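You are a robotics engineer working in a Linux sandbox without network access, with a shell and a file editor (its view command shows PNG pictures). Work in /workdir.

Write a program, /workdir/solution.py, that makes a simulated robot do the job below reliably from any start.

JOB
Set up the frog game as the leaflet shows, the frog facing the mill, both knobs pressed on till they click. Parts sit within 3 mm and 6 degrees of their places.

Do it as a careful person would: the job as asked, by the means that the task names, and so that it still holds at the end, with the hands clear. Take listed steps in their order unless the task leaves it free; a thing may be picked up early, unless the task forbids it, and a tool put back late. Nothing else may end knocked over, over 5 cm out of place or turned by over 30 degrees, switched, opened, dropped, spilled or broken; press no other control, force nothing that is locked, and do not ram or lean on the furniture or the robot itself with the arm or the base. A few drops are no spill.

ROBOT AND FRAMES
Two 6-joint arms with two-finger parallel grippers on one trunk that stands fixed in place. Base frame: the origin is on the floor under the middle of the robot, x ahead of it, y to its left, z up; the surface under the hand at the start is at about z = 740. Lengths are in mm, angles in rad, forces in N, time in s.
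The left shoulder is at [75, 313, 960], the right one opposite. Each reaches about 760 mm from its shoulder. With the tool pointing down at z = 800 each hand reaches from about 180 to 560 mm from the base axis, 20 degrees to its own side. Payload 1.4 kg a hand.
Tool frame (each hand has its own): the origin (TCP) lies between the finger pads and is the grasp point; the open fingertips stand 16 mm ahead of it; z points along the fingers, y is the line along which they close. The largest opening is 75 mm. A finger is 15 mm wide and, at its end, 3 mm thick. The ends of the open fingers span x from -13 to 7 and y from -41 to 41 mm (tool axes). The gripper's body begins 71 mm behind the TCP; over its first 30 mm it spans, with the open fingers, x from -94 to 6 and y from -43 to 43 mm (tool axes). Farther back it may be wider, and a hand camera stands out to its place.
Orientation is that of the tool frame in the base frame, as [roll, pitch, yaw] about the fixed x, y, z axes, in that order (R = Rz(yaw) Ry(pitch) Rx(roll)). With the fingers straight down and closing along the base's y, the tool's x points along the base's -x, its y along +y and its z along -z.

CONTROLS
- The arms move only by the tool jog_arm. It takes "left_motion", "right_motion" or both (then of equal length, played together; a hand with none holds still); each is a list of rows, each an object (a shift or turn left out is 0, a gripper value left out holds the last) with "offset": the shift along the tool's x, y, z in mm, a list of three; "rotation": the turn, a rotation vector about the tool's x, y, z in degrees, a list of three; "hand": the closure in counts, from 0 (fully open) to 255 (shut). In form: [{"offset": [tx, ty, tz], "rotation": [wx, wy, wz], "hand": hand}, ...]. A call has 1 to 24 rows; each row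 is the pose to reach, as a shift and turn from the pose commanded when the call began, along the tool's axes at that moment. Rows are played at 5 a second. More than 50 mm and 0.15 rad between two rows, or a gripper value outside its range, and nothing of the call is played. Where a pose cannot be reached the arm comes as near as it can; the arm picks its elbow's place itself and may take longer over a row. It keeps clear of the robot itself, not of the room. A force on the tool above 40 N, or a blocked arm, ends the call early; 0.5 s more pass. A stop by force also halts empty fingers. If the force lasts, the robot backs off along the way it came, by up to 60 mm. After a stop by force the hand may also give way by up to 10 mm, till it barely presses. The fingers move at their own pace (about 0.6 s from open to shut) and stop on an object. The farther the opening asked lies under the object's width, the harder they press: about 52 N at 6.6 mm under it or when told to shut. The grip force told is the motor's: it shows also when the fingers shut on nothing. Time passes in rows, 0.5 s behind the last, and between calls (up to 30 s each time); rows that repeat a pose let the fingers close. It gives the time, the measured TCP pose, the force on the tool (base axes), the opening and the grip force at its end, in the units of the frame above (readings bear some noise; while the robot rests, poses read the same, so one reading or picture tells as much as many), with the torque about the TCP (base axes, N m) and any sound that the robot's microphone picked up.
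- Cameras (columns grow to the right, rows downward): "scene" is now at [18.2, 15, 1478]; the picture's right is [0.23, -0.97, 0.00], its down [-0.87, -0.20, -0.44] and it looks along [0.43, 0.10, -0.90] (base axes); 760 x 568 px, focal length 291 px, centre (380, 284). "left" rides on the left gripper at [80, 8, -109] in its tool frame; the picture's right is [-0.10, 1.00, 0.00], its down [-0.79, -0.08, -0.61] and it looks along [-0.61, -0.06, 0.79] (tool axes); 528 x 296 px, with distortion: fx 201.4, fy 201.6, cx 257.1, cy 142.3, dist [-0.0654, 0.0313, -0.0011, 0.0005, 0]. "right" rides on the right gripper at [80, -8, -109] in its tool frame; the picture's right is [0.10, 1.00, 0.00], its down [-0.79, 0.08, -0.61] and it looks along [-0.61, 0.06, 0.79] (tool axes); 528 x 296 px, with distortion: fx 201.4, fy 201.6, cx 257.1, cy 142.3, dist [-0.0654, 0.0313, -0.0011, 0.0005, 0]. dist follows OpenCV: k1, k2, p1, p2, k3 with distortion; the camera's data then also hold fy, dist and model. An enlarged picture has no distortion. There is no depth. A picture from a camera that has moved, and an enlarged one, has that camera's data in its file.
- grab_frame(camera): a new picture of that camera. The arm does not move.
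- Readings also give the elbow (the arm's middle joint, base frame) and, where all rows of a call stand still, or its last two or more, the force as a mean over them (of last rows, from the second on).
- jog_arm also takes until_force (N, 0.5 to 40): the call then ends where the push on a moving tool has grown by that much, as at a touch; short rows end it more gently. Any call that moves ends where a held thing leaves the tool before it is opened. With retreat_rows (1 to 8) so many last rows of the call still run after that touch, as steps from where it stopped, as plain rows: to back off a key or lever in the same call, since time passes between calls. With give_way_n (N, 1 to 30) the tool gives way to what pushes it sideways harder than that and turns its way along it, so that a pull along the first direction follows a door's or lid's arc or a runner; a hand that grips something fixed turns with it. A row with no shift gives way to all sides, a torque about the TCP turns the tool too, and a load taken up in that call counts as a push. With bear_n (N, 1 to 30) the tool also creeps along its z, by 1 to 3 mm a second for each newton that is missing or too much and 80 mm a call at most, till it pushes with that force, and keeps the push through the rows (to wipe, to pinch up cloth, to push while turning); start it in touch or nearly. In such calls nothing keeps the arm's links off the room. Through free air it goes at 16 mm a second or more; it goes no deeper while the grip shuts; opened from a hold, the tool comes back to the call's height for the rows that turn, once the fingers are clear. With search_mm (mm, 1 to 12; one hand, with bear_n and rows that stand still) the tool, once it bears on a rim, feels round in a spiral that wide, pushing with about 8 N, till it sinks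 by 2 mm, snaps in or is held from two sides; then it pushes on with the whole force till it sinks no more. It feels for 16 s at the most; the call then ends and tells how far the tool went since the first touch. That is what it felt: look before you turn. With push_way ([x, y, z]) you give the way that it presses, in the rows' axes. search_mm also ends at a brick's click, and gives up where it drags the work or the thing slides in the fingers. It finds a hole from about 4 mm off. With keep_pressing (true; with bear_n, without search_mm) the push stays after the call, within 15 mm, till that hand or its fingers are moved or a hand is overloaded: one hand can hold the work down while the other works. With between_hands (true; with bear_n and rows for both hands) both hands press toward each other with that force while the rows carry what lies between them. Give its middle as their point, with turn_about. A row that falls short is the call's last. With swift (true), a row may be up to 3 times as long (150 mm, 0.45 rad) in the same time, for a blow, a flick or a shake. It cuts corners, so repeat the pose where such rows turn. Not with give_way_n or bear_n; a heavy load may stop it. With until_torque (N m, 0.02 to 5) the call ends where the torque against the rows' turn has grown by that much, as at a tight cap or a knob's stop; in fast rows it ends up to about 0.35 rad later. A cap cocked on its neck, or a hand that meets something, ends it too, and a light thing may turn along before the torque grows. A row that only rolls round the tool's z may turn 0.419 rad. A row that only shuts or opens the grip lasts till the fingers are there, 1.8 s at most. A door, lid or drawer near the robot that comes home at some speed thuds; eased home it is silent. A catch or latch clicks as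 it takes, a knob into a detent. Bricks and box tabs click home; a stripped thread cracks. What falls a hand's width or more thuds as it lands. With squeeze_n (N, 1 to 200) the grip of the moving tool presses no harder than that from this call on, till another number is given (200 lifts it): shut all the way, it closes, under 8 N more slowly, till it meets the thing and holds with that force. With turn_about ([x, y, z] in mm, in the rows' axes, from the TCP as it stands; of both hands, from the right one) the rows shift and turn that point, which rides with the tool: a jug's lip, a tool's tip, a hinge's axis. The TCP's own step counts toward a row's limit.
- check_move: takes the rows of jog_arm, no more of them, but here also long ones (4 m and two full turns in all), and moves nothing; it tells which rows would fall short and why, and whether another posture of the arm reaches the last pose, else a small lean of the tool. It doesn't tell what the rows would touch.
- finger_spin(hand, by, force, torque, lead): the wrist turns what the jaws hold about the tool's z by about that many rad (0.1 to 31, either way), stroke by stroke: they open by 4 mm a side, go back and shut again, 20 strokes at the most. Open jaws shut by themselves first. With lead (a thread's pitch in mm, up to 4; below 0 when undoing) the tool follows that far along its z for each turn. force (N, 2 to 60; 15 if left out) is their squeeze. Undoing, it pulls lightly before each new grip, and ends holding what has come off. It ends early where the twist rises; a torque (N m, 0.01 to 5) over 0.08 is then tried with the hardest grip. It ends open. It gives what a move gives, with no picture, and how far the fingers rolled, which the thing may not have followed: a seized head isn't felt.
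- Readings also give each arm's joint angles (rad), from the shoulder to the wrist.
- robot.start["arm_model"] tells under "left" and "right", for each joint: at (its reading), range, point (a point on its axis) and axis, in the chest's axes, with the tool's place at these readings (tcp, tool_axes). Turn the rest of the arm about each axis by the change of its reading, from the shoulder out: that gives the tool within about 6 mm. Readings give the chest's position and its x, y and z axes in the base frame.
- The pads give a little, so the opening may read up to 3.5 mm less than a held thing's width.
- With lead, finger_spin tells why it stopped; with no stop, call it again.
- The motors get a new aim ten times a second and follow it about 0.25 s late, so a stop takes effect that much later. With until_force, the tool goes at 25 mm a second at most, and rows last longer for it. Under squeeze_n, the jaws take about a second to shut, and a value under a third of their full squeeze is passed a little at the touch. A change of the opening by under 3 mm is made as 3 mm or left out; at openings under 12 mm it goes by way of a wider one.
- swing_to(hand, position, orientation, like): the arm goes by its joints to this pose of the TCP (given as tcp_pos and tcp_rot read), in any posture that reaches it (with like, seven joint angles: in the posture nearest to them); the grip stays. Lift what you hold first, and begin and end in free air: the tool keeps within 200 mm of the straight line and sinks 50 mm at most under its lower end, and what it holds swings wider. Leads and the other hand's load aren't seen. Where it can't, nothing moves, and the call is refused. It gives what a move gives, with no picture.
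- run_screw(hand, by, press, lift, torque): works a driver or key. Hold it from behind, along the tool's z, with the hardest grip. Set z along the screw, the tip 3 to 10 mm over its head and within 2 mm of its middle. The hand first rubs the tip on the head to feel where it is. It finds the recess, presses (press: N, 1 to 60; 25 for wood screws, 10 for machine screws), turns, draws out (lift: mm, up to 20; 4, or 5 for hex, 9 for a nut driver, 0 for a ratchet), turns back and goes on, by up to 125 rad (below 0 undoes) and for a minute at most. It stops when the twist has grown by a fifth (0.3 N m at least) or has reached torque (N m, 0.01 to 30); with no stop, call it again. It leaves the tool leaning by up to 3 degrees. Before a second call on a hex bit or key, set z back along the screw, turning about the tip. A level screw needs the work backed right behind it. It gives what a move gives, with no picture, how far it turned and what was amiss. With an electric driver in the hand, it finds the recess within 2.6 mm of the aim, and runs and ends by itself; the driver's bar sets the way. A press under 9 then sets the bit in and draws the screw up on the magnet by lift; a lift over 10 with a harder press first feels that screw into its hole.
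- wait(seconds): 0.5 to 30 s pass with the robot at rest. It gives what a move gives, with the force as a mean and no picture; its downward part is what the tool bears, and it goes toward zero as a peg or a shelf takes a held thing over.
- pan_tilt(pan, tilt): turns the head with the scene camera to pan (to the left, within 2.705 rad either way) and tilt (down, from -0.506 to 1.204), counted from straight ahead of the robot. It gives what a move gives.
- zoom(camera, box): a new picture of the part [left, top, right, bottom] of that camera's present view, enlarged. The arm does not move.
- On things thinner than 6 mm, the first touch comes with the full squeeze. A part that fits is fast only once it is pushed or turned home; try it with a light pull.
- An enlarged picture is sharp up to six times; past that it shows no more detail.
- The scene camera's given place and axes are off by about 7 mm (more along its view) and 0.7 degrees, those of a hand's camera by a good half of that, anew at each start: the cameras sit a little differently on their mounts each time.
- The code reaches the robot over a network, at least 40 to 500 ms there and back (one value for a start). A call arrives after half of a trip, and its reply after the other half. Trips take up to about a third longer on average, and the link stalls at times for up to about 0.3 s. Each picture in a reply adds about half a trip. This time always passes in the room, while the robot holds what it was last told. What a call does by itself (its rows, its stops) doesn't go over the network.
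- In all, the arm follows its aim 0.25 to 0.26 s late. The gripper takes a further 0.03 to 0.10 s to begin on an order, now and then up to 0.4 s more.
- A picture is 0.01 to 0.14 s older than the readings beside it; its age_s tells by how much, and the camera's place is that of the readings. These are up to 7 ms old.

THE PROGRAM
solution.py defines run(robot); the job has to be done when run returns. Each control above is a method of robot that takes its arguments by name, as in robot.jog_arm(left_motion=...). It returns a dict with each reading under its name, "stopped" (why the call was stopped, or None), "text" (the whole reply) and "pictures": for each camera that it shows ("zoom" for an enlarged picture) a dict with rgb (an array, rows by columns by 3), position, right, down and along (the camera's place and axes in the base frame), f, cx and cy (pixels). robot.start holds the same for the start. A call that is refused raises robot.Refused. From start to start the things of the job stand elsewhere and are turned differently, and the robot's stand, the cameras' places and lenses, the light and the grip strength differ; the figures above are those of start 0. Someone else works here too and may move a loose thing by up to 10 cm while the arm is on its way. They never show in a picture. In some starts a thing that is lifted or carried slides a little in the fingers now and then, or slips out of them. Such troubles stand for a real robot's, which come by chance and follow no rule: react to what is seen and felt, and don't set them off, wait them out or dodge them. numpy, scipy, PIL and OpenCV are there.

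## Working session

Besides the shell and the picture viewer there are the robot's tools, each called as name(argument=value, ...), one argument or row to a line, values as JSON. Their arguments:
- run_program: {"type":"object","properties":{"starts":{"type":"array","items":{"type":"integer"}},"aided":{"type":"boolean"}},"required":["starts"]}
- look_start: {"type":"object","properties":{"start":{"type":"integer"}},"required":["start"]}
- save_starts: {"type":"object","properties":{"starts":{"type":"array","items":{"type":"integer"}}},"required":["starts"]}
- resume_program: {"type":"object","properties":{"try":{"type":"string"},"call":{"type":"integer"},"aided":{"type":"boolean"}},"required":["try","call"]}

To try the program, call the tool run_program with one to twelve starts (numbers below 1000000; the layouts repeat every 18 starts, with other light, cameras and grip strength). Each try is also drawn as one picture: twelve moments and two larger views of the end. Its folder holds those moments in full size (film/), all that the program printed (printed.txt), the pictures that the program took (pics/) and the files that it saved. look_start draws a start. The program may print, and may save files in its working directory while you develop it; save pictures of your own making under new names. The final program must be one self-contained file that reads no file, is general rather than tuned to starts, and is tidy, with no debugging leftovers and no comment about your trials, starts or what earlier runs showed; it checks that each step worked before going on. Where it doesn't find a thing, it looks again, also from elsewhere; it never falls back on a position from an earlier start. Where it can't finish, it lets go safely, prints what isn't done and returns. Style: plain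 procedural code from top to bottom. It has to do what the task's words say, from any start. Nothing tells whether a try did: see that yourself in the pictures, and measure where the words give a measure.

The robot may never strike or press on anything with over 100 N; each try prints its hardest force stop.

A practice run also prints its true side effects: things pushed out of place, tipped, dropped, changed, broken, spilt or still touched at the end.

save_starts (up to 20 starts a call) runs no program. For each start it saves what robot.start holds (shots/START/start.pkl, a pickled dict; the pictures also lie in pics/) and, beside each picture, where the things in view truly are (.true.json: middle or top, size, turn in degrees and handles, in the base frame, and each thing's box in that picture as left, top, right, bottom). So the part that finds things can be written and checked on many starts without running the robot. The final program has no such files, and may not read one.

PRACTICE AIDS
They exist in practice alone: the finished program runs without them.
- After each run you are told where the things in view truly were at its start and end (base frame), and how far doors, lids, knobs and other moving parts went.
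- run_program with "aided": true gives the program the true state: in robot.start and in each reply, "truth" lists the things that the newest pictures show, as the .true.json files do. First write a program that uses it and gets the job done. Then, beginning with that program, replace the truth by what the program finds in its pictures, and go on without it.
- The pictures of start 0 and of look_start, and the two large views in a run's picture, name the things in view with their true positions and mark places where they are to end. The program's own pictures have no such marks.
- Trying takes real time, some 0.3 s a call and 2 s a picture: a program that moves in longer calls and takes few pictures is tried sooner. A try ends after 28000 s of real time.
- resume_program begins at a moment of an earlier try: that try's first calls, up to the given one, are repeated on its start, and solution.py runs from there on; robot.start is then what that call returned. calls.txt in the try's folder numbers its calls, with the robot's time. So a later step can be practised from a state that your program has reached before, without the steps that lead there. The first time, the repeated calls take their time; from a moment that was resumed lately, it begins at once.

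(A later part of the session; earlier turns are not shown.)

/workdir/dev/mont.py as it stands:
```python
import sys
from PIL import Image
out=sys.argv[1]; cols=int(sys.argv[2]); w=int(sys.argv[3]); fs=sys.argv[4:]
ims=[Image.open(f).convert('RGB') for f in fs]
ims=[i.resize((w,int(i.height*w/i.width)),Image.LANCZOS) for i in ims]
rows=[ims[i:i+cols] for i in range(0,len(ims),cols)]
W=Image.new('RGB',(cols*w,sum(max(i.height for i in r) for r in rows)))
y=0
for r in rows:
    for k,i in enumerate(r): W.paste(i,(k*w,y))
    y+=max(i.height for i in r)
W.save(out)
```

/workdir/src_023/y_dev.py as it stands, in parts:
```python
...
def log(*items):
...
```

run_program(
  starts=[0,1,2,3,5,6,7,8,10,12,13,14],
)

```text
start 0: the program ran to its end; ended at 1231 s after 780 calls; force stops 0; side effects: none; picture: runs/024_start0/film.png
truly, at the start (base frame, mm): tall post middle [511.0, 350.0, 794.0], turned -93.0 degrees; short post middle [396.0, 269.0, 769.0], turned -63.0 degrees; tall post middle [574.0, 432.0, 794.0], turned -84.0 degrees; short post middle [378.0, 405.0, 769.0], turned -110.0 degrees; back panel middle [540.0, 310.0, 792.0], turned 0.0 degrees; side panel middle [540.0, 260.0, 784.0], turned 0.0 degrees; side panel middle [540.0, 210.0, 784.0], turned 0.0 degrees; cast frog middle [655.0, -268.0, 773.0], turned -99.0 degrees; mill frame middle [560.0, -236.0, 763.0], turned -128.0 degrees; paddle wheel middle [446.0, -243.0, 753.0], turned -56.0 degrees; bridge middle [603.0, -369.0, 767.0], turned -104.0 degrees; bridge middle [496.0, -341.0, 767.0], turned -119.0 degrees; post knob middle [375.0, -271.0, 754.0], turned -117.0 degrees; post knob middle [387.0, -341.0, 754.0], turned -69.0 degrees
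truly, at the end (base frame, mm): tall post middle [655.0, -157.0, 812.0], turned 90.0 degrees; short post middle [451.0, -157.0, 787.0], turned -180.0 degrees; tall post middle [654.0, 127.0, 812.0], turned -180.0 degrees; short post middle [450.0, 126.0, 787.0], turned -90.0 degrees; back panel middle [540.0, 307.0, 792.0], turned 0.0 degrees; side panel middle [572.0, 260.0, 784.0], turned 0.0 degrees; side panel middle [541.0, 211.0, 784.0], turned 0.0 degrees; cast frog middle [655.0, -268.0, 773.0], turned -99.0 degrees; mill frame middle [560.0, -236.0, 763.0], turned -128.0 degrees; paddle wheel middle [446.0, -243.0, 753.0], turned -56.0 degrees; bridge middle [603.0, -369.0, 767.0], turned -104.0 degrees; bridge middle [496.0, -341.0, 767.0], turned -119.0 degrees; post knob middle [654.0, 127.0, 871.0], turned -58.0 degrees; post knob middle [655.0, -157.0, 871.0], turned 130.0 degrees
The frog game is set up.

start 1: the program ran to its end; ended at 1000 s after 730 calls; force stops 0; side effects: none; picture: runs/024_start1/film.png
truly, at the start (base frame, mm): tall post middle [740.0, 301.0, 794.0], turned -92.0 degrees; short post middle [493.0, 390.0, 769.0], turned -63.0 degrees; tall post middle [612.0, 429.0, 794.0], turned -84.0 degrees; short post middle [496.0, 443.0, 769.0], turned -58.0 degrees; back panel middle [540.0, 310.0, 792.0], turned 0.0 degrees; side panel middle [540.0, 260.0, 784.0], turned 0.0 degrees; side panel middle [540.0, 210.0, 784.0], turned 0.0 degrees; cast frog middle [649.0, -259.0, 773.0], turned -64.0 degrees; mill frame middle [512.0, -231.0, 763.0], turned -101.0 degrees; paddle wheel middle [401.0, -246.0, 753.0], turned -55.0 degrees; bridge middle [599.0, -355.0, 767.0], turned -110.0 degrees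; bridge middle [506.0, -380.0, 767.0], turned -76.0 degrees; post knob middle [409.0, -313.0, 754.0], turned -106.0 degrees; post knob middle [535.0, -460.0, 754.0], turned -73.0 degrees
truly, at the end (base frame, mm): tall post middle [649.0, 127.0, 812.0], turned 90.0 degrees; short post middle [445.0, 126.0, 787.0], turned -180.0 degrees; tall post middle [650.0, -158.0, 812.0], turned -90.0 degrees; short post middle [446.0, -158.0, 787.0], turned 0.0 degrees; back panel middle [540.0, 310.0, 792.0], turned 0.0 degrees; side panel middle [540.0, 260.0, 784.0], turned 0.0 degrees; side panel middle [540.0, 210.0, 784.0], turned 0.0 degrees; cast frog middle [649.0, -259.0, 773.0], turned -64.0 degrees; mill frame middle [513.0, -231.0, 763.0], turned -102.0 degrees; paddle wheel middle [391.0, -250.0, 753.0], turned -81.0 degrees; bridge middle [599.0, -355.0, 767.0], turned -110.0 degrees; bridge middle [506.0, -380.0, 767.0], turned -76.0 degrees; post knob middle [649.0, 127.0, 871.0], turned 34.0 degrees; post knob middle [650.0, -158.0, 871.0], turned 78.0 degrees
The frog game is set up.

start 2: the program ran to its end; ended at 748 s after 550 calls; force stops 0; side effects: none; picture: runs/024_start2/film.png
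truly, at the start (base frame, mm): short post middle [436.0, 345.0, 769.0], turned -125.0 degrees; tall post middle [625.0, 345.0, 794.0], turned -61.0 degrees; short post middle [350.0, 361.0, 769.0], turned -65.0 degrees; back panel middle [540.0, 310.0, 792.0], turned 0.0 degrees; side panel middle [540.0, 260.0, 784.0], turned 0.0 degrees; side panel middle [540.0, 210.0, 784.0], turned 0.0 degrees; cast frog middle [635.0, -230.0, 773.0], turned -109.0 degrees; mill frame middle [541.0, -276.0, 763.0], turned -83.0 degrees; paddle wheel middle [333.0, -255.0, 753.0], turned -66.0 degrees; bridge middle [620.0, -313.0, 767.0], turned -88.0 degrees; bridge middle [533.0, -422.0, 767.0], turned -120.0 degrees; post knob middle [459.0, -219.0, 754.0], turned -103.0 degrees; post knob middle [426.0, -451.0, 754.0], turned -72.0 degrees; game board middle [550.0, -15.0, 757.0], turned -90.0 degrees
truly, at the end (base frame, mm): tall post middle [622.0, 449.0, 794.0], turned -83.0 degrees; short post middle [436.0, 345.0, 769.0], turned -125.0 degrees; tall post middle [625.0, 345.0, 794.0], turned -61.0 degrees; short post middle [350.0, 361.0, 769.0], turned -65.0 degrees; back panel middle [540.0, 310.0, 792.0], turned 0.0 degrees; side panel middle [540.0, 260.0, 784.0], turned 0.0 degrees; side panel middle [540.0, 210.0, 784.0], turned 0.0 degrees; cast frog middle [586.0, -15.0, 798.0], turned -90.0 degrees; mill frame middle [489.0, -16.0, 788.0], turned -90.0 degrees; paddle wheel middle [489.0, -15.0, 799.0], turned 91.0 degrees; bridge middle [507.0, 71.0, 792.0], turned -91.0 degrees; bridge middle [507.0, -101.0, 792.0], turned -90.0 degrees; post knob middle [459.0, -219.0, 754.0], turned -103.0 degrees; post knob middle [426.0, -451.0, 754.0], turned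 -72.0 degrees
The frog game is set up.

start 3: the program ran to its end; ended at 842 s after 615 calls; force stops 0; side effects: none; picture: runs/024_start3/film.png
truly, at the start (base frame, mm): tall post middle [766.0, 260.0, 794.0], turned -87.0 degrees; short post middle [494.0, 357.0, 769.0], turned -112.0 degrees; tall post middle [565.0, 352.0, 794.0], turned -70.0 degrees; short post middle [306.0, 268.0, 769.0], turned -114.0 degrees; back panel middle [540.0, 310.0, 792.0], turned 0.0 degrees; side panel middle [540.0, 260.0, 784.0], turned 0.0 degrees; side panel middle [540.0, 210.0, 784.0], turned 0.0 degrees; cast frog middle [636.0, -280.0, 773.0], turned -99.0 degrees; mill frame middle [503.0, -255.0, 763.0], turned -129.0 degrees; paddle wheel middle [326.0, -151.0, 753.0], turned -58.0 degrees; bridge middle [613.0, -382.0, 767.0], turned -116.0 degrees; bridge middle [516.0, -346.0, 767.0], turned -117.0 degrees; post knob middle [398.0, -359.0, 754.0], turned -114.0 degrees; post knob middle [310.0, -398.0, 754.0], turned -98.0 degrees
truly, at the end (base frame, mm): tall post middle [685.0, 290.0, 752.0], turned 163.0 degrees; short post middle [449.0, 126.0, 787.0], turned 90.0 degrees; tall post middle [652.0, -158.0, 812.0], turned -90.0 degrees; short post middle [448.0, -157.0, 787.0], turned 90.0 degrees; back panel middle [540.0, 310.0, 792.0], turned 0.0 degrees; side panel middle [526.0, 260.0, 784.0], turned 0.0 degrees; side panel middle [540.0, 210.0, 784.0], turned 0.0 degrees; cast frog middle [636.0, -280.0, 773.0], turned -99.0 degrees; mill frame middle [503.0, -255.0, 763.0], turned -129.0 degrees; paddle wheel middle [410.0, 453.0, 753.0], turned 17.0 degrees; bridge middle [613.0, -382.0, 767.0], turned -116.0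 degrees; bridge middle [516.0, -346.0, 767.0], turned -117.0 degrees; post knob middle [652.0, -158.0, 871.0], turned -72.0 degrees; post knob middle [203.0, -189.0, 753.0], turned -100.0 degrees
Not done: a knob has not clicked

start 5: the program ran to its end; ended at 638 s after 442 calls; force stops 0; side effects: none; picture: runs/024_start5/film.png
truly, at the start (base frame, mm): tall post middle [681.0, 415.0, 794.0], turned -108.0 degrees; short post middle [497.0, 376.0, 769.0], turned -115.0 degrees; tall post middle [678.0, 361.0, 794.0], turned -113.0 degrees; short post middle [330.0, 342.0, 769.0], turned -121.0 degrees; back panel middle [540.0, 310.0, 792.0], turned 0.0 degrees; side panel middle [540.0, 260.0, 784.0], turned 0.0 degrees; side panel middle [540.0, 210.0, 784.0], turned 0.0 degrees; cast frog middle [673.0, -249.0, 773.0], turned -85.0 degrees; mill frame middle [562.0, -241.0, 763.0], turned -83.0 degrees; paddle wheel middle [453.0, -271.0, 753.0], turned -57.0 degrees; bridge middle [597.0, -348.0, 767.0], turned -103.0 degrees; bridge middle [503.0, -427.0, 767.0], turned -116.0 degrees; post knob middle [460.0, -348.0, 754.0], turned -98.0 degrees; post knob middle [332.0, -378.0, 754.0], turned -57.0 degrees
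truly, at the end (base frame, mm): tall post middle [651.0, 127.0, 812.0], turned -90.0 degrees; short post middle [447.0, 126.0, 787.0], turned 90.0 degrees; tall post middle [651.0, -158.0, 812.0], turned -180.0 degrees; short post middle [447.0, -157.0, 787.0], turned -180.0 degrees; back panel middle [540.0, 310.0, 792.0], turned 0.0 degrees; side panel middle [483.0, 223.0, 765.0], turned 26.0 degrees; side panel middle [532.0, 180.0, 763.0], turned 0.0 degrees; cast frog middle [673.0, -249.0, 773.0], turned -85.0 degrees; mill frame middle [562.0, -241.0, 763.0], turned -83.0 degrees; paddle wheel middle [453.0, -271.0, 753.0], turned -57.0 degrees; bridge middle [597.0, -348.0, 767.0], turned -103.0 degrees; bridge middle [503.0, -427.0, 767.0], turned -116.0 degrees; post knob middle [460.0, -348.0, 754.0], turned -98.0 degrees; post knob middle [332.0, -378.0, 754.0], turned -57.0 degrees
The frog game is set up.

start 6: the program ran to its end; ended at 1538 s after 1021 calls; force stops 1, the hardest at 43 N; side effects: none; picture: runs/024_start6/film.png
truly, at the start (base frame, mm): tall post middle [550.0, 440.0, 794.0], turned -119.0 degrees; short post middle [542.0, 391.0, 769.0], turned -110.0 degrees; tall post middle [483.0, 351.0, 794.0], turned -60.0 degrees; short post middle [482.0, 413.0, 769.0], turned -84.0 degrees; back panel middle [540.0, 310.0, 792.0], turned 0.0 degrees; side panel middle [540.0, 260.0, 784.0], turned 0.0 degrees; side panel middle [540.0, 210.0, 784.0], turned 0.0 degrees; cast frog middle [697.0, -275.0, 773.0], turned -82.0 degrees; mill frame middle [495.0, -282.0, 763.0], turned -118.0 degrees; paddle wheel middle [330.0, -224.0, 753.0], turned -105.0 degrees; bridge middle [689.0, -408.0, 767.0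], turned -83.0 degrees; bridge middle [499.0, -398.0, 767.0], turned -79.0 degrees; post knob middle [573.0, -324.0, 754.0], turned -109.0 degrees; post knob middle [311.0, -369.0, 754.0], turned -50.0 degrees
truly, at the end (base frame, mm): tall post middle [675.0, -200.0, 753.0], turned 26.0 degrees; short post middle [448.0, 132.0, 787.0], turned 90.0 degrees; tall post middle [535.0, 282.0, 763.0], turned -83.0 degrees; short post middle [451.0, -151.0, 787.0], turned -90.0 degrees; back panel middle [540.0, 313.0, 792.0], turned 0.0 degrees; side panel middle [540.0, 257.0, 784.0], turned 0.0 degrees; side panel middle [540.0, 210.0, 784.0], turned 0.0 degrees; cast frog middle [697.0, -275.0, 773.0], turned -82.0 degrees; mill frame middle [495.0, -282.0, 763.0], turned -118.0 degrees; paddle wheel middle [417.0, -405.0, 753.0], turned 165.0 degrees; bridge middle [689.0, -408.0, 767.0], turned -83.0 degrees; bridge middle [499.0, -398.0, 767.0], turned -79.0 degrees; post knob middle [727.0, -174.0, 754.0], turned 117.0 degrees; post knob middle [385.0, -528.0, 754.0], turned 176.0 degrees
The frog game is set up.

start 7: the program ran to its end; ended at 744 s after 578 calls; force stops 0; side effects: none; picture: runs/024_start7/film.png
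truly, at the start (base frame, mm): tall post middle [575.0, 448.0, 794.0], turned -112.0 degrees; short post middle [362.0, 332.0, 769.0], turned -85.0 degrees; tall post middle [542.0, 367.0, 794.0], turned -107.0 degrees; short post middle [418.0, 430.0, 769.0], turned -94.0 degrees; back panel middle [540.0, 310.0, 792.0], turned 0.0 degrees; side panel middle [540.0, 260.0, 784.0], turned 0.0 degrees; side panel middle [540.0, 210.0, 784.0], turned 0.0 degrees; cast frog middle [613.0, -287.0, 773.0], turned -73.0 degrees; mill frame middle [478.0, -280.0, 763.0], turned -95.0 degrees; paddle wheel middle [361.0, -227.0, 753.0], turned -69.0 degrees; bridge middle [736.0, -356.0, 767.0], turned -111.0 degrees; bridge middle [580.0, -399.0, 767.0], turned -98.0 degrees; post knob middle [411.0, -304.0, 754.0], turned -63.0 degrees; post knob middle [488.0, -353.0, 754.0], turned -81.0 degrees
truly, at the end (base frame, mm): tall post middle [653.0, 126.0, 812.0], turned 90.0 degrees; short post middle [448.0, -157.0, 787.0], turned 180.0 degrees; tall post middle [652.0, -158.0, 812.0], turned 180.0 degrees; short post middle [449.0, 126.0, 787.0], turned 180.0 degrees; back panel middle [540.0, 313.0, 792.0], turned 0.0 degrees; side panel middle [540.0, 260.0, 784.0], turned 0.0 degrees; side panel middle [540.0, 213.0, 784.0], turned 0.0 degrees; cast frog middle [613.0, -287.0, 773.0], turned -73.0 degrees; mill frame middle [478.0, -280.0, 763.0], turned -95.0 degrees; paddle wheel middle [361.0, -227.0, 753.0], turned -69.0 degrees; bridge middle [736.0, -356.0, 767.0], turned -111.0 degrees; bridge middle [580.0, -399.0, 767.0], turned -98.0 degrees; post knob middle [653.0, 126.0, 871.0], turned -50.0 degrees; post knob middle [652.0, -158.0, 871.0], turned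 -22.0 degrees
The frog game is set up.

start 8: the program ran to its end; ended at 1591 s after 981 calls; force stops 1, the hardest at 57 N; side effects: none; picture: runs/024_start8/film.png
truly, at the start (base frame, mm): tall post middle [727.0, 298.0, 794.0], turned -62.0 degrees; short post middle [451.0, 344.0, 769.0], turned -74.0 degrees; tall post middle [662.0, 369.0, 794.0], turned -57.0 degrees; short post middle [325.0, 377.0, 769.0], turned -53.0 degrees; back panel middle [540.0, 310.0, 792.0], turned 0.0 degrees; side panel middle [540.0, 260.0, 784.0], turned 0.0 degrees; side panel middle [540.0, 210.0, 784.0], turned 0.0 degrees; cast frog middle [670.0, -276.0, 773.0], turned -103.0 degrees; mill frame middle [580.0, -290.0, 763.0], turned -113.0 degrees; paddle wheel middle [412.0, -228.0, 753.0], turned -88.0 degrees; bridge middle [673.0, -400.0, 767.0], turned -90.0 degrees; bridge middle [587.0, -377.0, 767.0], turned -58.0 degrees; post knob middle [512.0, -301.0, 754.0], turned -99.0 degrees; post knob middle [440.0, -460.0, 754.0], turned -91.0 degrees
truly, at the end (base frame, mm): tall post middle [661.0, -154.0, 812.0], turned -180.0 degrees; short post middle [457.0, -154.0, 787.0], turned -90.0 degrees; tall post middle [660.0, 130.0, 812.0], turned 90.0 degrees; short post middle [456.0, 129.0, 787.0], turned 0.0 degrees; back panel middle [540.0, 313.0, 792.0], turned 0.0 degrees; side panel middle [540.0, 258.0, 784.0], turned 0.0 degrees; side panel middle [540.0, 210.0, 784.0], turned 0.0 degrees; cast frog middle [670.0, -276.0, 773.0], turned -103.0 degrees; mill frame middle [580.0, -290.0, 763.0], turned -113.0 degrees; paddle wheel middle [412.0, -228.0, 753.0], turned -88.0 degrees; bridge middle [673.0, -400.0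, 767.0], turned -90.0 degrees; bridge middle [587.0, -377.0, 767.0], turned -58.0 degrees; post knob middle [660.0, 130.0, 871.0], turned -22.0 degrees; post knob middle [484.0, -247.0, 754.0], turned -177.0 degrees
The frog game is set up.

start 10: the program ran to its end; ended at 1303 s after 644 calls; force stops 0; side effects: none; picture: runs/024_start10/film.png
truly, at the start (base frame, mm): tall post middle [729.0, 373.0, 794.0], turned -58.0 degrees; short post middle [372.0, 348.0, 769.0], turned -120.0 degrees; tall post middle [629.0, 411.0, 794.0], turned -54.0 degrees; short post middle [473.0, 447.0, 769.0], turned -118.0 degrees; back panel middle [540.0, 310.0, 792.0], turned 0.0 degrees; side panel middle [540.0, 260.0, 784.0], turned 0.0 degrees; side panel middle [540.0, 210.0, 784.0], turned 0.0 degrees; cast frog middle [687.0, -242.0, 773.0], turned -82.0 degrees; mill frame middle [523.0, -235.0, 763.0], turned -118.0 degrees; paddle wheel middle [386.0, -239.0, 753.0], turned -97.0 degrees; bridge middle [620.0, -383.0, 767.0], turned -59.0 degrees; bridge middle [517.0, -360.0, 767.0], turned -117.0 degrees; post knob middle [425.0, -316.0, 754.0], turned -89.0 degrees; post knob middle [357.0, -408.0, 754.0], turned -123.0 degrees
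truly, at the end (base frame, mm): tall post middle [729.0, 373.0, 794.0], turned -58.0 degrees; short post middle [372.0, 348.0, 769.0], turned -120.0 degrees; tall post middle [629.0, 411.0, 794.0], turned -54.0 degrees; short post middle [473.0, 447.0, 769.0], turned -118.0 degrees; back panel middle [540.0, 310.0, 792.0], turned 0.0 degrees; side panel middle [540.0, 260.0, 784.0], turned 0.0 degrees; side panel middle [540.0, 210.0, 784.0], turned 0.0 degrees; cast frog middle [588.0, -14.0, 798.0], turned -90.0 degrees; mill frame middle [491.0, -14.0, 788.0], turned -90.0 degrees; paddle wheel middle [491.0, -15.0, 799.0], turned -90.0 degrees; bridge middle [509.0, 72.0, 792.0], turned 90.0 degrees; bridge middle [509.0, -99.0, 792.0], turned 90.0 degrees; post knob middle [425.0, -316.0, 754.0], turned -89.0 degrees; post knob middle [357.0, -408.0, 754.0], turned -123.0 degrees
The frog game is set up.

start 12: the program ran to its end; ended at 842 s after 474 calls; force stops 0; side effects: frog bridge1 is still touched; picture: runs/024_start12/film.png
truly, at the start (base frame, mm): tall post middle [628.0, 446.0, 794.0], turned -104.0 degrees; short post middle [420.0, 349.0, 769.0], turned -116.0 degrees; tall post middle [564.0, 380.0, 794.0], turned -89.0 degrees; short post middle [349.0, 270.0, 769.0], turned -53.0 degrees; back panel middle [540.0, 310.0, 792.0], turned 0.0 degrees; side panel middle [540.0, 260.0, 784.0], turned 0.0 degrees; side panel middle [540.0, 210.0, 784.0], turned 0.0 degrees; cast frog middle [765.0, -166.0, 773.0], turned -108.0 degrees; mill frame middle [629.0, -290.0, 763.0], turned -105.0 degrees; paddle wheel middle [428.0, -250.0, 753.0], turned -78.0 degrees; bridge middle [737.0, -260.0, 767.0], turned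 -118.0 degrees; bridge middle [508.0, -284.0, 767.0], turned -120.0 degrees; post knob middle [474.0, -363.0, 754.0], turned -67.0 degrees; post knob middle [326.0, -284.0, 754.0], turned -101.0 degrees
truly, at the end (base frame, mm): tall post middle [628.0, 446.0, 794.0], turned -104.0 degrees; short post middle [420.0, 349.0, 769.0], turned -116.0 degrees; tall post middle [564.0, 380.0, 794.0], turned -89.0 degrees; short post middle [349.0, 270.0, 769.0], turned -53.0 degrees; back panel middle [540.0, 310.0, 792.0], turned 0.0 degrees; side panel middle [540.0, 260.0, 784.0], turned 0.0 degrees; side panel middle [540.0, 210.0, 784.0], turned 0.0 degrees; cast frog middle [406.0, -14.0, 798.0], turned -90.0 degrees; mill frame middle [309.0, -14.0, 788.0], turned -90.0 degrees; paddle wheel middle [309.0, -15.0, 799.0], turned -90.0 degrees; bridge middle [481.0, -55.0, 1001.0], turned 160.0 degrees; bridge middle [326.0, 72.0, 792.0], turned 90.0 degrees; post knob middle [472.0, -363.0, 754.0], turned -67.0 degrees; post knob middle [326.0, -284.0, 754.0], turned -101.0 degrees; game board middle [367.0, -14.0, 757.0], turned -90.0 degrees; leaflet middle [840.0, 115.0, 873.0], turned -102.0 degrees
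Not done: a bridge is not in its place; the board is not back where it lay

start 13: the program ran to its end; ended at 1455 s after 1011 calls; force stops 4, the hardest at 59 N; side effects: none; picture: runs/024_start13/film.png
truly, at the start (base frame, mm): tall post middle [589.0, 450.0, 794.0], turned -92.0 degrees; short post middle [557.0, 374.0, 769.0], turned -61.0 degrees; tall post middle [632.0, 362.0, 794.0], turned -98.0 degrees; short post middle [398.0, 408.0, 769.0], turned -52.0 degrees; back panel middle [540.0, 310.0, 792.0], turned 0.0 degrees; side panel middle [540.0, 260.0, 784.0], turned 0.0 degrees; side panel middle [540.0, 210.0, 784.0], turned 0.0 degrees; cast frog middle [641.0, -268.0, 773.0], turned -58.0 degrees; mill frame middle [489.0, -271.0, 763.0], turned -87.0 degrees; paddle wheel middle [347.0, -155.0, 753.0], turned -69.0 degrees; bridge middle [748.0, -389.0, 767.0], turned -116.0 degrees; bridge middle [546.0, -249.0, 767.0], turned -91.0 degrees; post knob middle [420.0, -256.0, 754.0], turned -76.0 degrees; post knob middle [302.0, -306.0, 754.0], turned -84.0 degrees; game board middle [550.0, -15.0, 757.0], turned -90.0 degrees
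truly, at the end (base frame, mm): tall post middle [688.0, 130.0, 752.0], turned -88.0 degrees; short post middle [452.0, 127.0, 787.0], turned 90.0 degrees; tall post middle [388.0, -530.0, 753.0], turned -30.0 degrees; short post middle [453.0, -156.0, 787.0], turned -180.0 degrees; back panel middle [302.0, 584.0, 743.0], turned 146.0 degrees; side panel middle [540.0, 263.0, 784.0], turned 0.0 degrees; side panel middle [540.0, 213.0, 784.0], turned 0.0 degrees; cast frog middle [641.0, -268.0, 773.0], turned -58.0 degrees; mill frame middle [490.0, -270.0, 763.0], turned -87.0 degrees; paddle wheel middle [471.0, -510.0, 753.0], turned 155.0 degrees; bridge middle [748.0, -389.0, 767.0], turned -116.0 degrees; bridge middle [596.0, -289.0, 749.0], turned -100.0 degrees; post knob middle [338.0, -501.0, 754.0], turned 61.0 degrees; post knob middle [654.0, -159.0, 783.0], turned 26.0 degrees
Not done: a tall post is not in its place

start 14: the program ran to its end; ended at 877 s after 659 calls; force stops 0; side effects: none; picture: runs/024_start14/film.png
truly, at the start (base frame, mm): tall post middle [675.0, 417.0, 794.0], turned -80.0 degrees; short post middle [370.0, 346.0, 769.0], turned -104.0 degrees; tall post middle [610.0, 369.0, 794.0], turned -97.0 degrees; short post middle [548.0, 392.0, 769.0], turned -84.0 degrees; back panel middle [540.0, 310.0, 792.0], turned 0.0 degrees; side panel middle [540.0, 260.0, 784.0], turned 0.0 degrees; side panel middle [540.0, 210.0, 784.0], turned 0.0 degrees; cast frog middle [632.0, -288.0, 773.0], turned -53.0 degrees; mill frame middle [489.0, -239.0, 763.0], turned -69.0 degrees; paddle wheel middle [344.0, -182.0, 753.0], turned -79.0 degrees; bridge middle [655.0, -413.0, 767.0], turned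 -101.0 degrees; bridge middle [510.0, -411.0, 767.0], turned -82.0 degrees; post knob middle [380.0, -375.0, 754.0], turned -60.0 degrees; post knob middle [332.0, -407.0, 754.0], turned -90.0 degrees
truly, at the end (base frame, mm): tall post middle [651.0, -158.0, 812.0], turned 180.0 degrees; short post middle [447.0, -158.0, 787.0], turned 90.0 degrees; tall post middle [651.0, 126.0, 812.0], turned -180.0 degrees; short post middle [447.0, 125.0, 787.0], turned 0.0 degrees; back panel middle [540.0, 310.0, 792.0], turned 0.0 degrees; side panel middle [540.0, 260.0, 784.0], turned 0.0 degrees; side panel middle [540.0, 210.0, 784.0], turned 0.0 degrees; cast frog middle [632.0, -288.0, 773.0], turned -53.0 degrees; mill frame middle [489.0, -239.0, 763.0], turned -69.0 degrees; paddle wheel middle [406.0, -504.0, 753.0], turned 145.0 degrees; bridge middle [655.0, -413.0, 767.0], turned -101.0 degrees; bridge middle [510.0, -411.0, 767.0], turned -82.0 degrees; post knob middle [651.0, 126.0, 871.0], turned -112.0 degrees; post knob middle [651.0, -158.0, 871.0], turned -69.0 degrees
The frog game is set up.
```

```bash
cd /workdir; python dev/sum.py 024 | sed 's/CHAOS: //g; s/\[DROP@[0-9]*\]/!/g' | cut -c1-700
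```

```text
0: su20 le15 le15 pu34 TP19~! TP46~ [lost short@164] TP19~! TP50~ SP24~! SP30~ SP38~ SP17~! SP48~ [lost short@419] se19 [lost short@445] se9 SP1[moved@461] SP4[moved@470] se5 [lost short@484] se8 SP5~[moved@503] se5 [lost short@518] se13 SP7 kn18~! kn44~ kn17~! [lost short@633] se5 [lost short@646] se8 [lost short@661] se6 [lost short@674] se5 [lost short@686] SP0[no short post is to be seen@690] SP0 kn39~ pu27 END () 1220.00
1: su21 le15 le15 pu34 TP20~! TP7 TP19~! TP31~ TP42~ SP21~! SP7 SP19~! SP30~ SP46~ TP5[moved@376] TP49~ SP5[moved@439] SP28~ SP40~ kn21~! [lost wheel@542] kn70~ kn18~! kn60~ pu29 END () 999.40
2: su27 le15 le15 pu36 fr19~! fr40~ mi22~![in recovery right arm fell short@184] mi82 wh19~! wh47~ br18~! br62 br20~! br62 pu29 END () 747.30
3: su22 le15 le15 pu56 TP21~! TP7 TP23~! TP40~ SP17~! SP49~ SP20~! SP42~ TP1[there is no way to get at tall post@360] TP7[there is no way to get at tall post@369] TP6[there is no way to get at tall post@377] TP6[there is no way to get at tall post@385] TP6[there is no way to get at tall post@393] TP6[there is no way to get at tall post@401] TP6[there is no way to get at tall post@409] TP0 kn19~! kn43~ kn18~! kn78~ pu28 END () 841.20
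5: su21 le15 le15 pu33 TP40~ TP38~ SP38~ SP38~ SP19~! SP7 SP20~! SP8 SP1[there is no way to get at side panel@326] SP7[there is no way to get at side panel@335] SP7[there is no way to get at side panel@344] SP0 SP7[there is no way to get at side panel@355] SP7[there is no way to get at side panel@364] SP7[there is no way to get at side panel@373] SP7[there is no way to get at side panel@382] SP7[there is no way to get at side panel@391] SP7[there is no way to get at side panel@400] SP7[there is no way to get at side panel@409] SP0 pu27 END () 637.70
6: su21 le15 le15 pu56 TP19~! TP8 TP19~! TP43~ SP17~! SP33~ SP41~ SP22~! SP43~ se7 SP7 TP17[arm stopped: stopped in row 18 (left hand): forc@421] TP1[a post was taken for one of other length@427] se9 [lost tall@443] se8 TP5[moved@459] se12 TP5[moved@481] se6 TP5[moved@498] se8 TP5[moved@516] se9 TP5[moved@535] se6 TP0 SP5[moved@553] SP5[moved@564] SP5[moved@575] SP5[moved@586] SP0 kn22~! kn50~ kn8~[moved@677] kn27~! kn52~[knob does not go onto its peg@758] kn52~[knob does not go onto its peg@810] kn43~[knob does not go onto its peg@858] kn52~ kn54~[knob does not go onto its peg@973] kn0 pu30 END () 1537.60
7: su21 le15 le15 pu34 TP20~! TP67 TP21~! TP50~ SP18~! SP48~ SP19~! SP44~ kn19~! kn45~ kn21~! kn42~ pu28 END () 743.20
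8: su21 le15 le15 pu39 TP24~[left arm has no free way@112] TP43~ TP22~! TP41~ SP21~! SP22~[arm stopped: stopped in row 3 (left hand): force@284] SP50~ [lost short@342] SP26~! SP52~ kn20~! kn44~ kn19~! kn113~[knob sits askew in hand@628] kn30~[knob sits askew in hand@661] kn4~[moved@675] kn115~[knob does not go in@785] kn115~[knob does not go in@902] kn29~[knob sits askew in hand@933] kn0 pu33 END () 1589.50
10: su21 le15 le15 pu36 fr20~! fr12[moved@128] fr12[moved@144] fr76 mi18~! mi38~ wh19~! wh49~ br22~! br7 br19~! br95 br13 br28~ br42~ pu35 END () 1301.30
12: su21 le15 le15 pu34 fr20~! fr65 mi18~! mi45~ wh18~! wh47~ [lost bridge@320] br27~! br63 br20~! br32[moved@466][in recovery there is no place to put bridge down@468][in recovery there is no place to put bridge down@469][in recovery there is no place to put bridge down@470][in recovery arm fell short@472][in recovery arm fell short@474] END (bridge) 842.10
13: su21 le15 le15 pu55 TP19~! TP40~ TP18~! TP8 SP18~! SP38~ SP19~! SP50~ TP14[arm stopped: stopped in row 18 (left hand): arm @361] TP13[arm stopped: stopped in row 20 (left hand): forc@376] TP1[there is no way to get at tall post@382] TP21[arm stopped: stopped in row 17 (left hand): forc@402] TP33~[arm stopped: stopped in row 20 (left hand): forc@420]! [lost tall@443] [lost back@444] TP0 kn19~! kn46~ kn18~! kn59~[knob does not sit in hand as it should@597]! [lost bridge@607] kn22~! kn71[knob does not go onto its peg@697] kn49~[knob does not go onto its peg@751] kn50~[knob does not go onto its peg@804] kn53~ kn0 pu30 [lost tall@911] pu33[arm stopped: stopped in row 2 (right hand): forc@940]
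14: su21 le15 le15 pu60 TP19~! se7 TP6 TP19~! TP40~ SP19~! SP46~ SP21~! SP51~ TP20 TP73 kn18~! kn64 kn18~! kn44~ pu32 END () 876.90
```

```bash
cd /workdir; cat > dev/lv.sh <<'E'
# lv.sh RUN_startS lo hi : log lines without the routine ones
awk -v a=$2 -v b=$3 '$1>=a && $1<=b' /workdir/runs/$1/log.txt | grep -v "${4:-settled\|follow\|CHECK\|sight\|corners\|slide\|newness}" | sed 's/  */ /g; s/\[ /[/g; s/ \]/]/g; s/\. / /g; s/rivals.*//' | cut -c1-${5:-170}
E
sh dev/lv.sh 024_start12 432 480; ls runs/024_start12/fit_4[56]*
```

```text
432 CHAOS drop bridge 6 [636.1 -172.2 835.5]
433 HEARD thud
435 SETBACK CHAOS: the held thing left the tool 
441 confirm scene 1 bridge 0.35 [676.4 -104.4 740.] up [0 -0 10.] 
442 confirm scene 1 bridge 0.83 [664 -116.6 786.4] up [0 -6.8 -7.4] 
442 STEP bridge at [-40 -86.] 2
442 watch right 110 0.96 [-98.2 -48.8 41.] [0.7 8 -6.]
446 fit inspect bridge 0.89 0 ((r 0.94 150) (s 0.84 150)) [1.4 -0.5 -1 0.3 -0.3 0.3] 
446 confirm right 2 bridge 0.89 [665.3 -117.1 785.5] up [0 -6.8 -7.3] 
448 fit look_closer bridge 0.89 0 ((r 0.94 150) (s 0.84 150)) [0 0 -0.1 0 -0 0.] 
449 PLAN bridge right 5.81 True 18 [0 12.5 39.3] [-0 1.4 9.9] (40) True
452 fit come_to bridge 0.91 0 ((r 0.91 150)) [0 -0 0.3 0.2 0.1 0.2] 
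455 fit come_to bridge 0.93 0 ((r 0.93 136)) [-0.9 0.5 0.3 0.1 0.1 0.1] 
457 grasp 17.40 18
460 fit measure_hold bridge 0.85 0 ((s 0.94 74) (r 0.79 100)) [-0.7 -1.4 -0.7 0.1 0.3 0.6] 
460 hold [1.5 0 -0.8 -0.6 0 -0.1]
460 HANDOVER bridge 5.09 [485.8 -87.9 1069.1] [2.5 9.6 1.1] [-1.5 -9.8 -1.3] [-0 -12.1 46.4] 18
464 fit measure_hold bridge 0.71 0 ((s 0.97 32) (r 0.62 100)) [-0.6 -0.3 1.3 -0.4 0.1 -0.2] 
464 hold [-0.9 -1.1 -0.3 -0.3 0.3 -0.1]
466 fit come_to bridge 0.89 0 ((l 0.89 92)) [7.3 -2.2 2.9 0 0.2 0.7] 
466 SETBACK the bridge is no longer where it was seen 
468 SETBACK in recovery there is no place to put the bridge down 
469 SETBACK in recovery there is no place to put the bridge down 
470 SETBACK in recovery there is no place to put the bridge down 
471 TEXT right hand out of reach, approached as far as the arm can: row 24 (row 24: joint 4 at its end (1 is at the shoulder); short by 9.0 mm and 0.017 rad)
472 SETBACK in recovery the arm fell short 
473 TEXT right hand out of reach, approached as far as the arm can: row 2 (row 2: joint 4 at its end (1 is at the shoulder); short by 7.0 mm and 0.017 rad)
474 SETBACK in recovery the arm fell short 
474 END (bridge) 842.10
runs/024_start12/fit_452_right_bridge.jpg
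runs/024_start12/fit_455_right_bridge.jpg
runs/024_start12/fit_459_right_bridge.jpg
runs/024_start12/fit_460_scene_bridge.jpg
runs/024_start12/fit_463_right_bridge.jpg
runs/024_start12/fit_464_scene_bridge.jpg
runs/024_start12/fit_466_left_bridge.jpg
```

```bash
cd /workdir; sh dev/lv.sh 024_start13 150 182 | grep -v "fit meas\|hold\|dip\|slid"; echo ...; sh dev/lv.sh 024_start13 348 445 | grep -v "fit meas\|hold \|fit come"| cut -c1-210
```

```text
161 sink [1.3 1.9 3.2] [0.2 -0.3 0.5] [-2.7 2.3 0.2]
162 sink [0.7 1 -0.5] [0 -0 0.5] [-2.1 3.2 6.2]
165 rests [-0.3 -1 0.5] [-0.5 0.3 0.2]
173 fit look_closer tall post 0.91 0 ((r 0.88 150) (s 0.93 150)) [0.3 -0.6 -0.4 -0.2 0.2 -0.1] 
173 DONE tall post True True
176 STEP tall post at [102 142.] 1
177 fit look_closer tall post 0.89 0 ((s 0.89 150)) [-0.5 -0.3 -0 -0 -0 0.1] 
177 PLAN tall post left 0.87 True 24 [-3.6 0 44.7] [4.4 0 -9.] (46 46) False
179 fit come_to tall post 0.89 0 ((l 0.89 150)) [-1.6 2.5 -0.4 0 0.1 0.3] 
182 fit come_to tall post 0.91 0 ((l 0.91 150)) [0.2 -1.5 0.2 0 0.1 -0.5] 
...
350 STEP tall post at [102 142.] 3
351 fit look_closer tall post 0.84 0 ((s 0.84 150)) [-0.9 -0.1 -0.1 -0 -0.1 0.1] 
351 DRAW tall post [468.9 275.5 781.] [4.2 149.9 0.] [2 -0.1 -9.8]
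359 pressed [-2.3 0.5 -2.3]
360 TEXT stops so far: 1 | stopped in row 18 (left hand): the arm was blocked (hand on something outside); the commanded pose is now the measured one
361 TEXT stops so far: 1
361 SETBACK the arm stopped: stopped in row 18 (left hand): the arm was blocked (hand on something outside); the commanded pose is now the measured one 
362 TEXT stops so far: 1
363 TEXT stops so far: 1
364 TEXT stops so far: 1
366 STEP tall post at [102 142.] 4
367 fit look_closer tall post 0.80 0 ((s 0.80 150)) [1 7.1 0.2 -0.6 0.1 -7.9] 
367 DRAW tall post [469.5 283.5 781.7] [42.8 143.8 0.] [2 -0.1 -9.8]
368 TEXT stops so far: 1
370 TEXT stops so far: 1
371 TEXT stops so far: 1
373 TEXT stops so far: 1
374 TEXT stops so far: 1
374 pressed [-2.9 0.4 -1.9]
375 TEXT stops so far: 2, the hardest at 40 N | stopped in row 20 (left hand): the force on the tool passed its limit at 40 N (the readings are from after the stop); the 
376 TEXT stops so far: 2, the hardest at 40 N
376 SETBACK the arm stopped: stopped in row 20 (left hand): the force on the tool passed its limit at 40 N (the readings are from after the stop); the commanded pose is n
377 TEXT stops so far: 2, the hardest at 40 N
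378 TEXT stops so far: 2, the hardest at 40 N
379 TEXT stops so far: 2, the hardest at 40 N
381 STEP tall post at [102 142.] 5
382 fit look_closer tall post 0.83 0 ((s 0.83 150)) [1.6 6.1 0 0.8 -0 -2.9] 
382 SETBACK there is no way to get at the tall post 
384 STEP tall post at [102 142.] 6
384 watch left 113 1.66 [-17.8 -51.5 81.6] [4 -1.9 -9.]
385 TEXT stops so far: 2, the hardest at 40 N
386 TEXT stops so far: 2, the hardest at 40 N
389 fit inspect tall post 0.80 0 ((l 0.82 150) (s 0.77 150)) [-0.1 -0.4 -0.9 2 -0.1 0.7] 
389 confirm left 2 tall post 0.90 [566.8 291.1 750.3] up [0 -9.6 2.9] 
391 fit look_closer tall post 0.91 0 ((l 0.92 150) (s 0.90 150)) [0.1 -0.2 0.2 -0 -0 -0.] 
392 TEXT stops so far: 2, the hardest at 40 N
392 DRAW tall post [566.9 290.9 750.5] [3.2 150 0.] [2 -0 -9.8]
393 TEXT stops so far: 2, the hardest at 40 N
394 TEXT stops so far: 2, the hardest at 40 N
396 TEXT stops so far: 2, the hardest at 40 N
397 TEXT stops so far: 2, the hardest at 40 N
400 pressed [-2.3 0.9 -2.5]
401 TEXT stops so far: 3, the hardest at 41 N | stopped in row 17 (left hand): the force on the tool passed its limit at 41 N (the readings are from after the stop); the 
402 SETBACK the arm stopped: stopped in row 17 (left hand): the force on the tool passed its limit at 41 N (the readings are from after the stop); the commanded pose is n
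407 STEP tall post at [102 142.] 7
408 fit look_closer tall post 0.95 0 ((s 0.95 150)) [0.7 5.3 0.1 -0.2 -0 -1.1] 
408 PLAN tall post left 13.42 True 24 [8.3 0 97.5] [-8.5 0 -5.3] (46 46) False
415 grasp 29.50 24
419 TEXT stops so far: 4, the hardest at 59 N | stopped in row 20 (left hand): the force on the tool passed its limit at 59 N (the readings are from after the stop); the 
420 SETBACK the arm stopped: stopped in row 20 (left hand): the force on the tool passed its limit at 59 N (the readings are from after the stop); the commanded pose is n
430 TEXT stops so far: 4, the hardest at 59 N | stopped in row 2 (left hand): the held thing left the tool; the commanded pose is now the measured one
431 SETBACK in recovery the arm stopped: stopped in row 2 (left hand): the held thing left the tool; the commanded pose is now the measured one 
443 fit look_closer tall post 0.00 0 ((s 0.00 150)) [0 0 0 0 0 0.] 
443 lost tall post 0.00 1.00
444 fit look_closer back panel 0.00 0 ((s 0.00 150)) [0 0 0 0 0 0.] 
444 lost back panel 0.00 1.00
445 confirm scene 1 back panel 0.41 [272.9 548.4 745.] up [0 0 10.] 
```

```bash
cd /workdir; ls runs/024_start13/fit_3[5-9]* runs/024_start13/fit_4[01]* | tr '\n' ' '; python dev/mont.py dev/m.png 3 450 runs/024_start13/fit_351_scene_tallpost.jpg $(ls runs/024_start13/fit_38[89]*left*|head -1) $(ls runs/024_start6/fit_40*scene_tall*|head -1) $(ls runs/024_start5/fit_32*scene*|tail -1) $(ls runs/024_start5/fit_33*left*|tail -1) $(ls runs/024_start5/fit_35*left*|tail -1); sed -i 's/settled\\|follow/stops so far: [0-9][^|]*$\\|settled\\|follow/' dev/lv.sh; echo; sh dev/lv.sh 024_start6 396 460 | grep -v "fit meas\|hold " | cut -c1-150 | head -40
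```

```text
runs/024_start13/fit_351_scene_tallpost.jpg runs/024_start13/fit_354_left_tallpost.jpg runs/024_start13/fit_357_left_tallpost.jpg runs/024_start13/fit_367_scene_tallpost.jpg runs/024_start13/fit_369_left_tallpost.jpg runs/024_start13/fit_372_left_tallpost.jpg runs/024_start13/fit_382_scene_tallpost.jpg runs/024_start13/fit_387_left_sight.jpg runs/024_start13/fit_388_left_tallpost.jpg runs/024_start13/fit_389_scene_tallpost.jpg runs/024_start13/fit_390_left_tallpost.jpg runs/024_start13/fit_391_scene_tallpost.jpg runs/024_start13/fit_395_left_tallpost.jpg runs/024_start13/fit_398_left_tallpost.jpg runs/024_start13/fit_408_scene_tallpost.jpg runs/024_start13/fit_411_left_tallpost.jpg runs/024_start13/fit_413_left_tallpost.jpg runs/024_start13/fit_417_left_tallpost.jpg runs/024_start13/fit_418_scene_tallpost.jpg 
398 STEP short post at [-102 142.] 3
398 watch left 114 3.66 [-41.3 -45.6 95.7] [4 -1.9 -9.]
402 fit inspect short post 0.60 1 ((l 0.64 62) (s 0.00 0)) [-6.7 4.1 17.7 -6.3 10.3 -2.7] 
402 confirm left 2 short post 0.67 [556 303.5 749.3] up [9.9 -0.3 1.1] 
404 fit look_closer short post 0.70 0 ((l 0.70 75) (s 0.00 0)) [-5.4 -2.5 -2 -1.2 2.9 -1.4] 
404 fit mistaken tall post 0.39 0 ((s 0.25 15) (l 0.40 138)) [-11.3 -3.7 4.5 -8.6 -1.4 0.8] 
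404 mouths left [19.3 13.1 27.9 9.7]
404 mouths scene [-0.4 -1.6 28.9 67.2]
407 STEP tall post at [102 142.] 1
408 fit look_closer tall post 0.82 1 ((s 0.86 150)) [2.1 -16.3 -0.1 0.6 -0 8.8] 
408 fit mistaken short post 0.29 0 ((s 0.29 119)) [0 0 0 0 0 0.] 
408 DRAW tall post [472.7 294.8 778.3] [-38.9 144.9 0.] [2 0 -9.8]
411 fit come_to tall post 0.79 1 ((l 0.83 150)) [2.8 -1.7 -3.2 -5.2 -1.4 3.2] 
411 fit mistaken short post 0.74 0 ((l 0.74 150)) [4.2 -0.3 -3.7 -2.5 -0.5 1.6] 
414 fit come_to tall post 0.77 0 ((l 0.77 101)) [0.8 -2.2 -1.1 -0.1 0 -0.6] 
419 pressed [-0.9 -0.1 0.3]
420 TEXT stops so far: 1, the hardest at 43 N | stopped in row 18 (left hand): the force on the tool passed its limit at 43 N (the readings are from a
421 SETBACK the arm stopped: stopped in row 18 (left hand): the force on the tool passed its limit at 43 N (the readings are from after the stop); the
426 STEP tall post at [102 142.] 2
427 fit look_closer tall post 0.65 0 ((s 0.65 150)) [-0.6 4 0.5 0.8 0.6 -1.] 
427 fit mistaken short post 0.77 0 ((s 0.77 150)) [-2 3.5 2.1 6.9 0.4 -1.8] 
427 MISTAKEN tall post 0.65 0.77
427 SETBACK a post was taken for one of the other length 
430 confirm scene 1 tall post 0.19 [531.6 291 740.] up [0 0 10.] 
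431 confirm scene 1 tall post 0.00 [502.3 304.9 752.6] up [10 -0.5 -0.1] 
431 STEP search for tall post 1
439 confirm left 1 tall post 0.76 [273 148 773.7] up [-0 0 10.] 
443 fit look_closer tall post 0.12 0 ((s 0.12 150)) [0 0 0 0 0 0.] 
443 fit mistaken short post 0.29 0 ((s 0.29 150)) [0 0 0 0 0 0.] 
443 lost tall post 0.33 1.00
444 confirm scene 1 tall post 0.00 [502.3 304.6 753.] up [10 -0.4 -0.2] 
444 STEP search for tall post 2
448 confirm left 1 tall post 0.27 [754.8 -37.7 740.] up [0 0 10.] 
449 confirm left 1 tall post 0.31 [546.5 313.8 740.] up [-0 0 10.] 
450 confirm left 1 tall post 0.47 [753.4 -89.6 757.7] up [-9 -4.3 1.2] 
451 confirm left 1 tall post 0.75 [577.3 303.1 751.7] up [10 -0.3 0.] 
454 STEP tall post at [102 142.] 3
454 watch left 114 3.33 [-122.7 -63.2 98.3] [4 -1.9 -9.]
458 fit inspect tall post 0.66 0 ((l 0.66 80) (s 0.00 0)) [-3.4 2.8 -3.9 -2.3 0.4 -0.] 
458 confirm left 2 tall post 0.00 [573.8 306 747.9] up [10 -0.6 0.2] 
```

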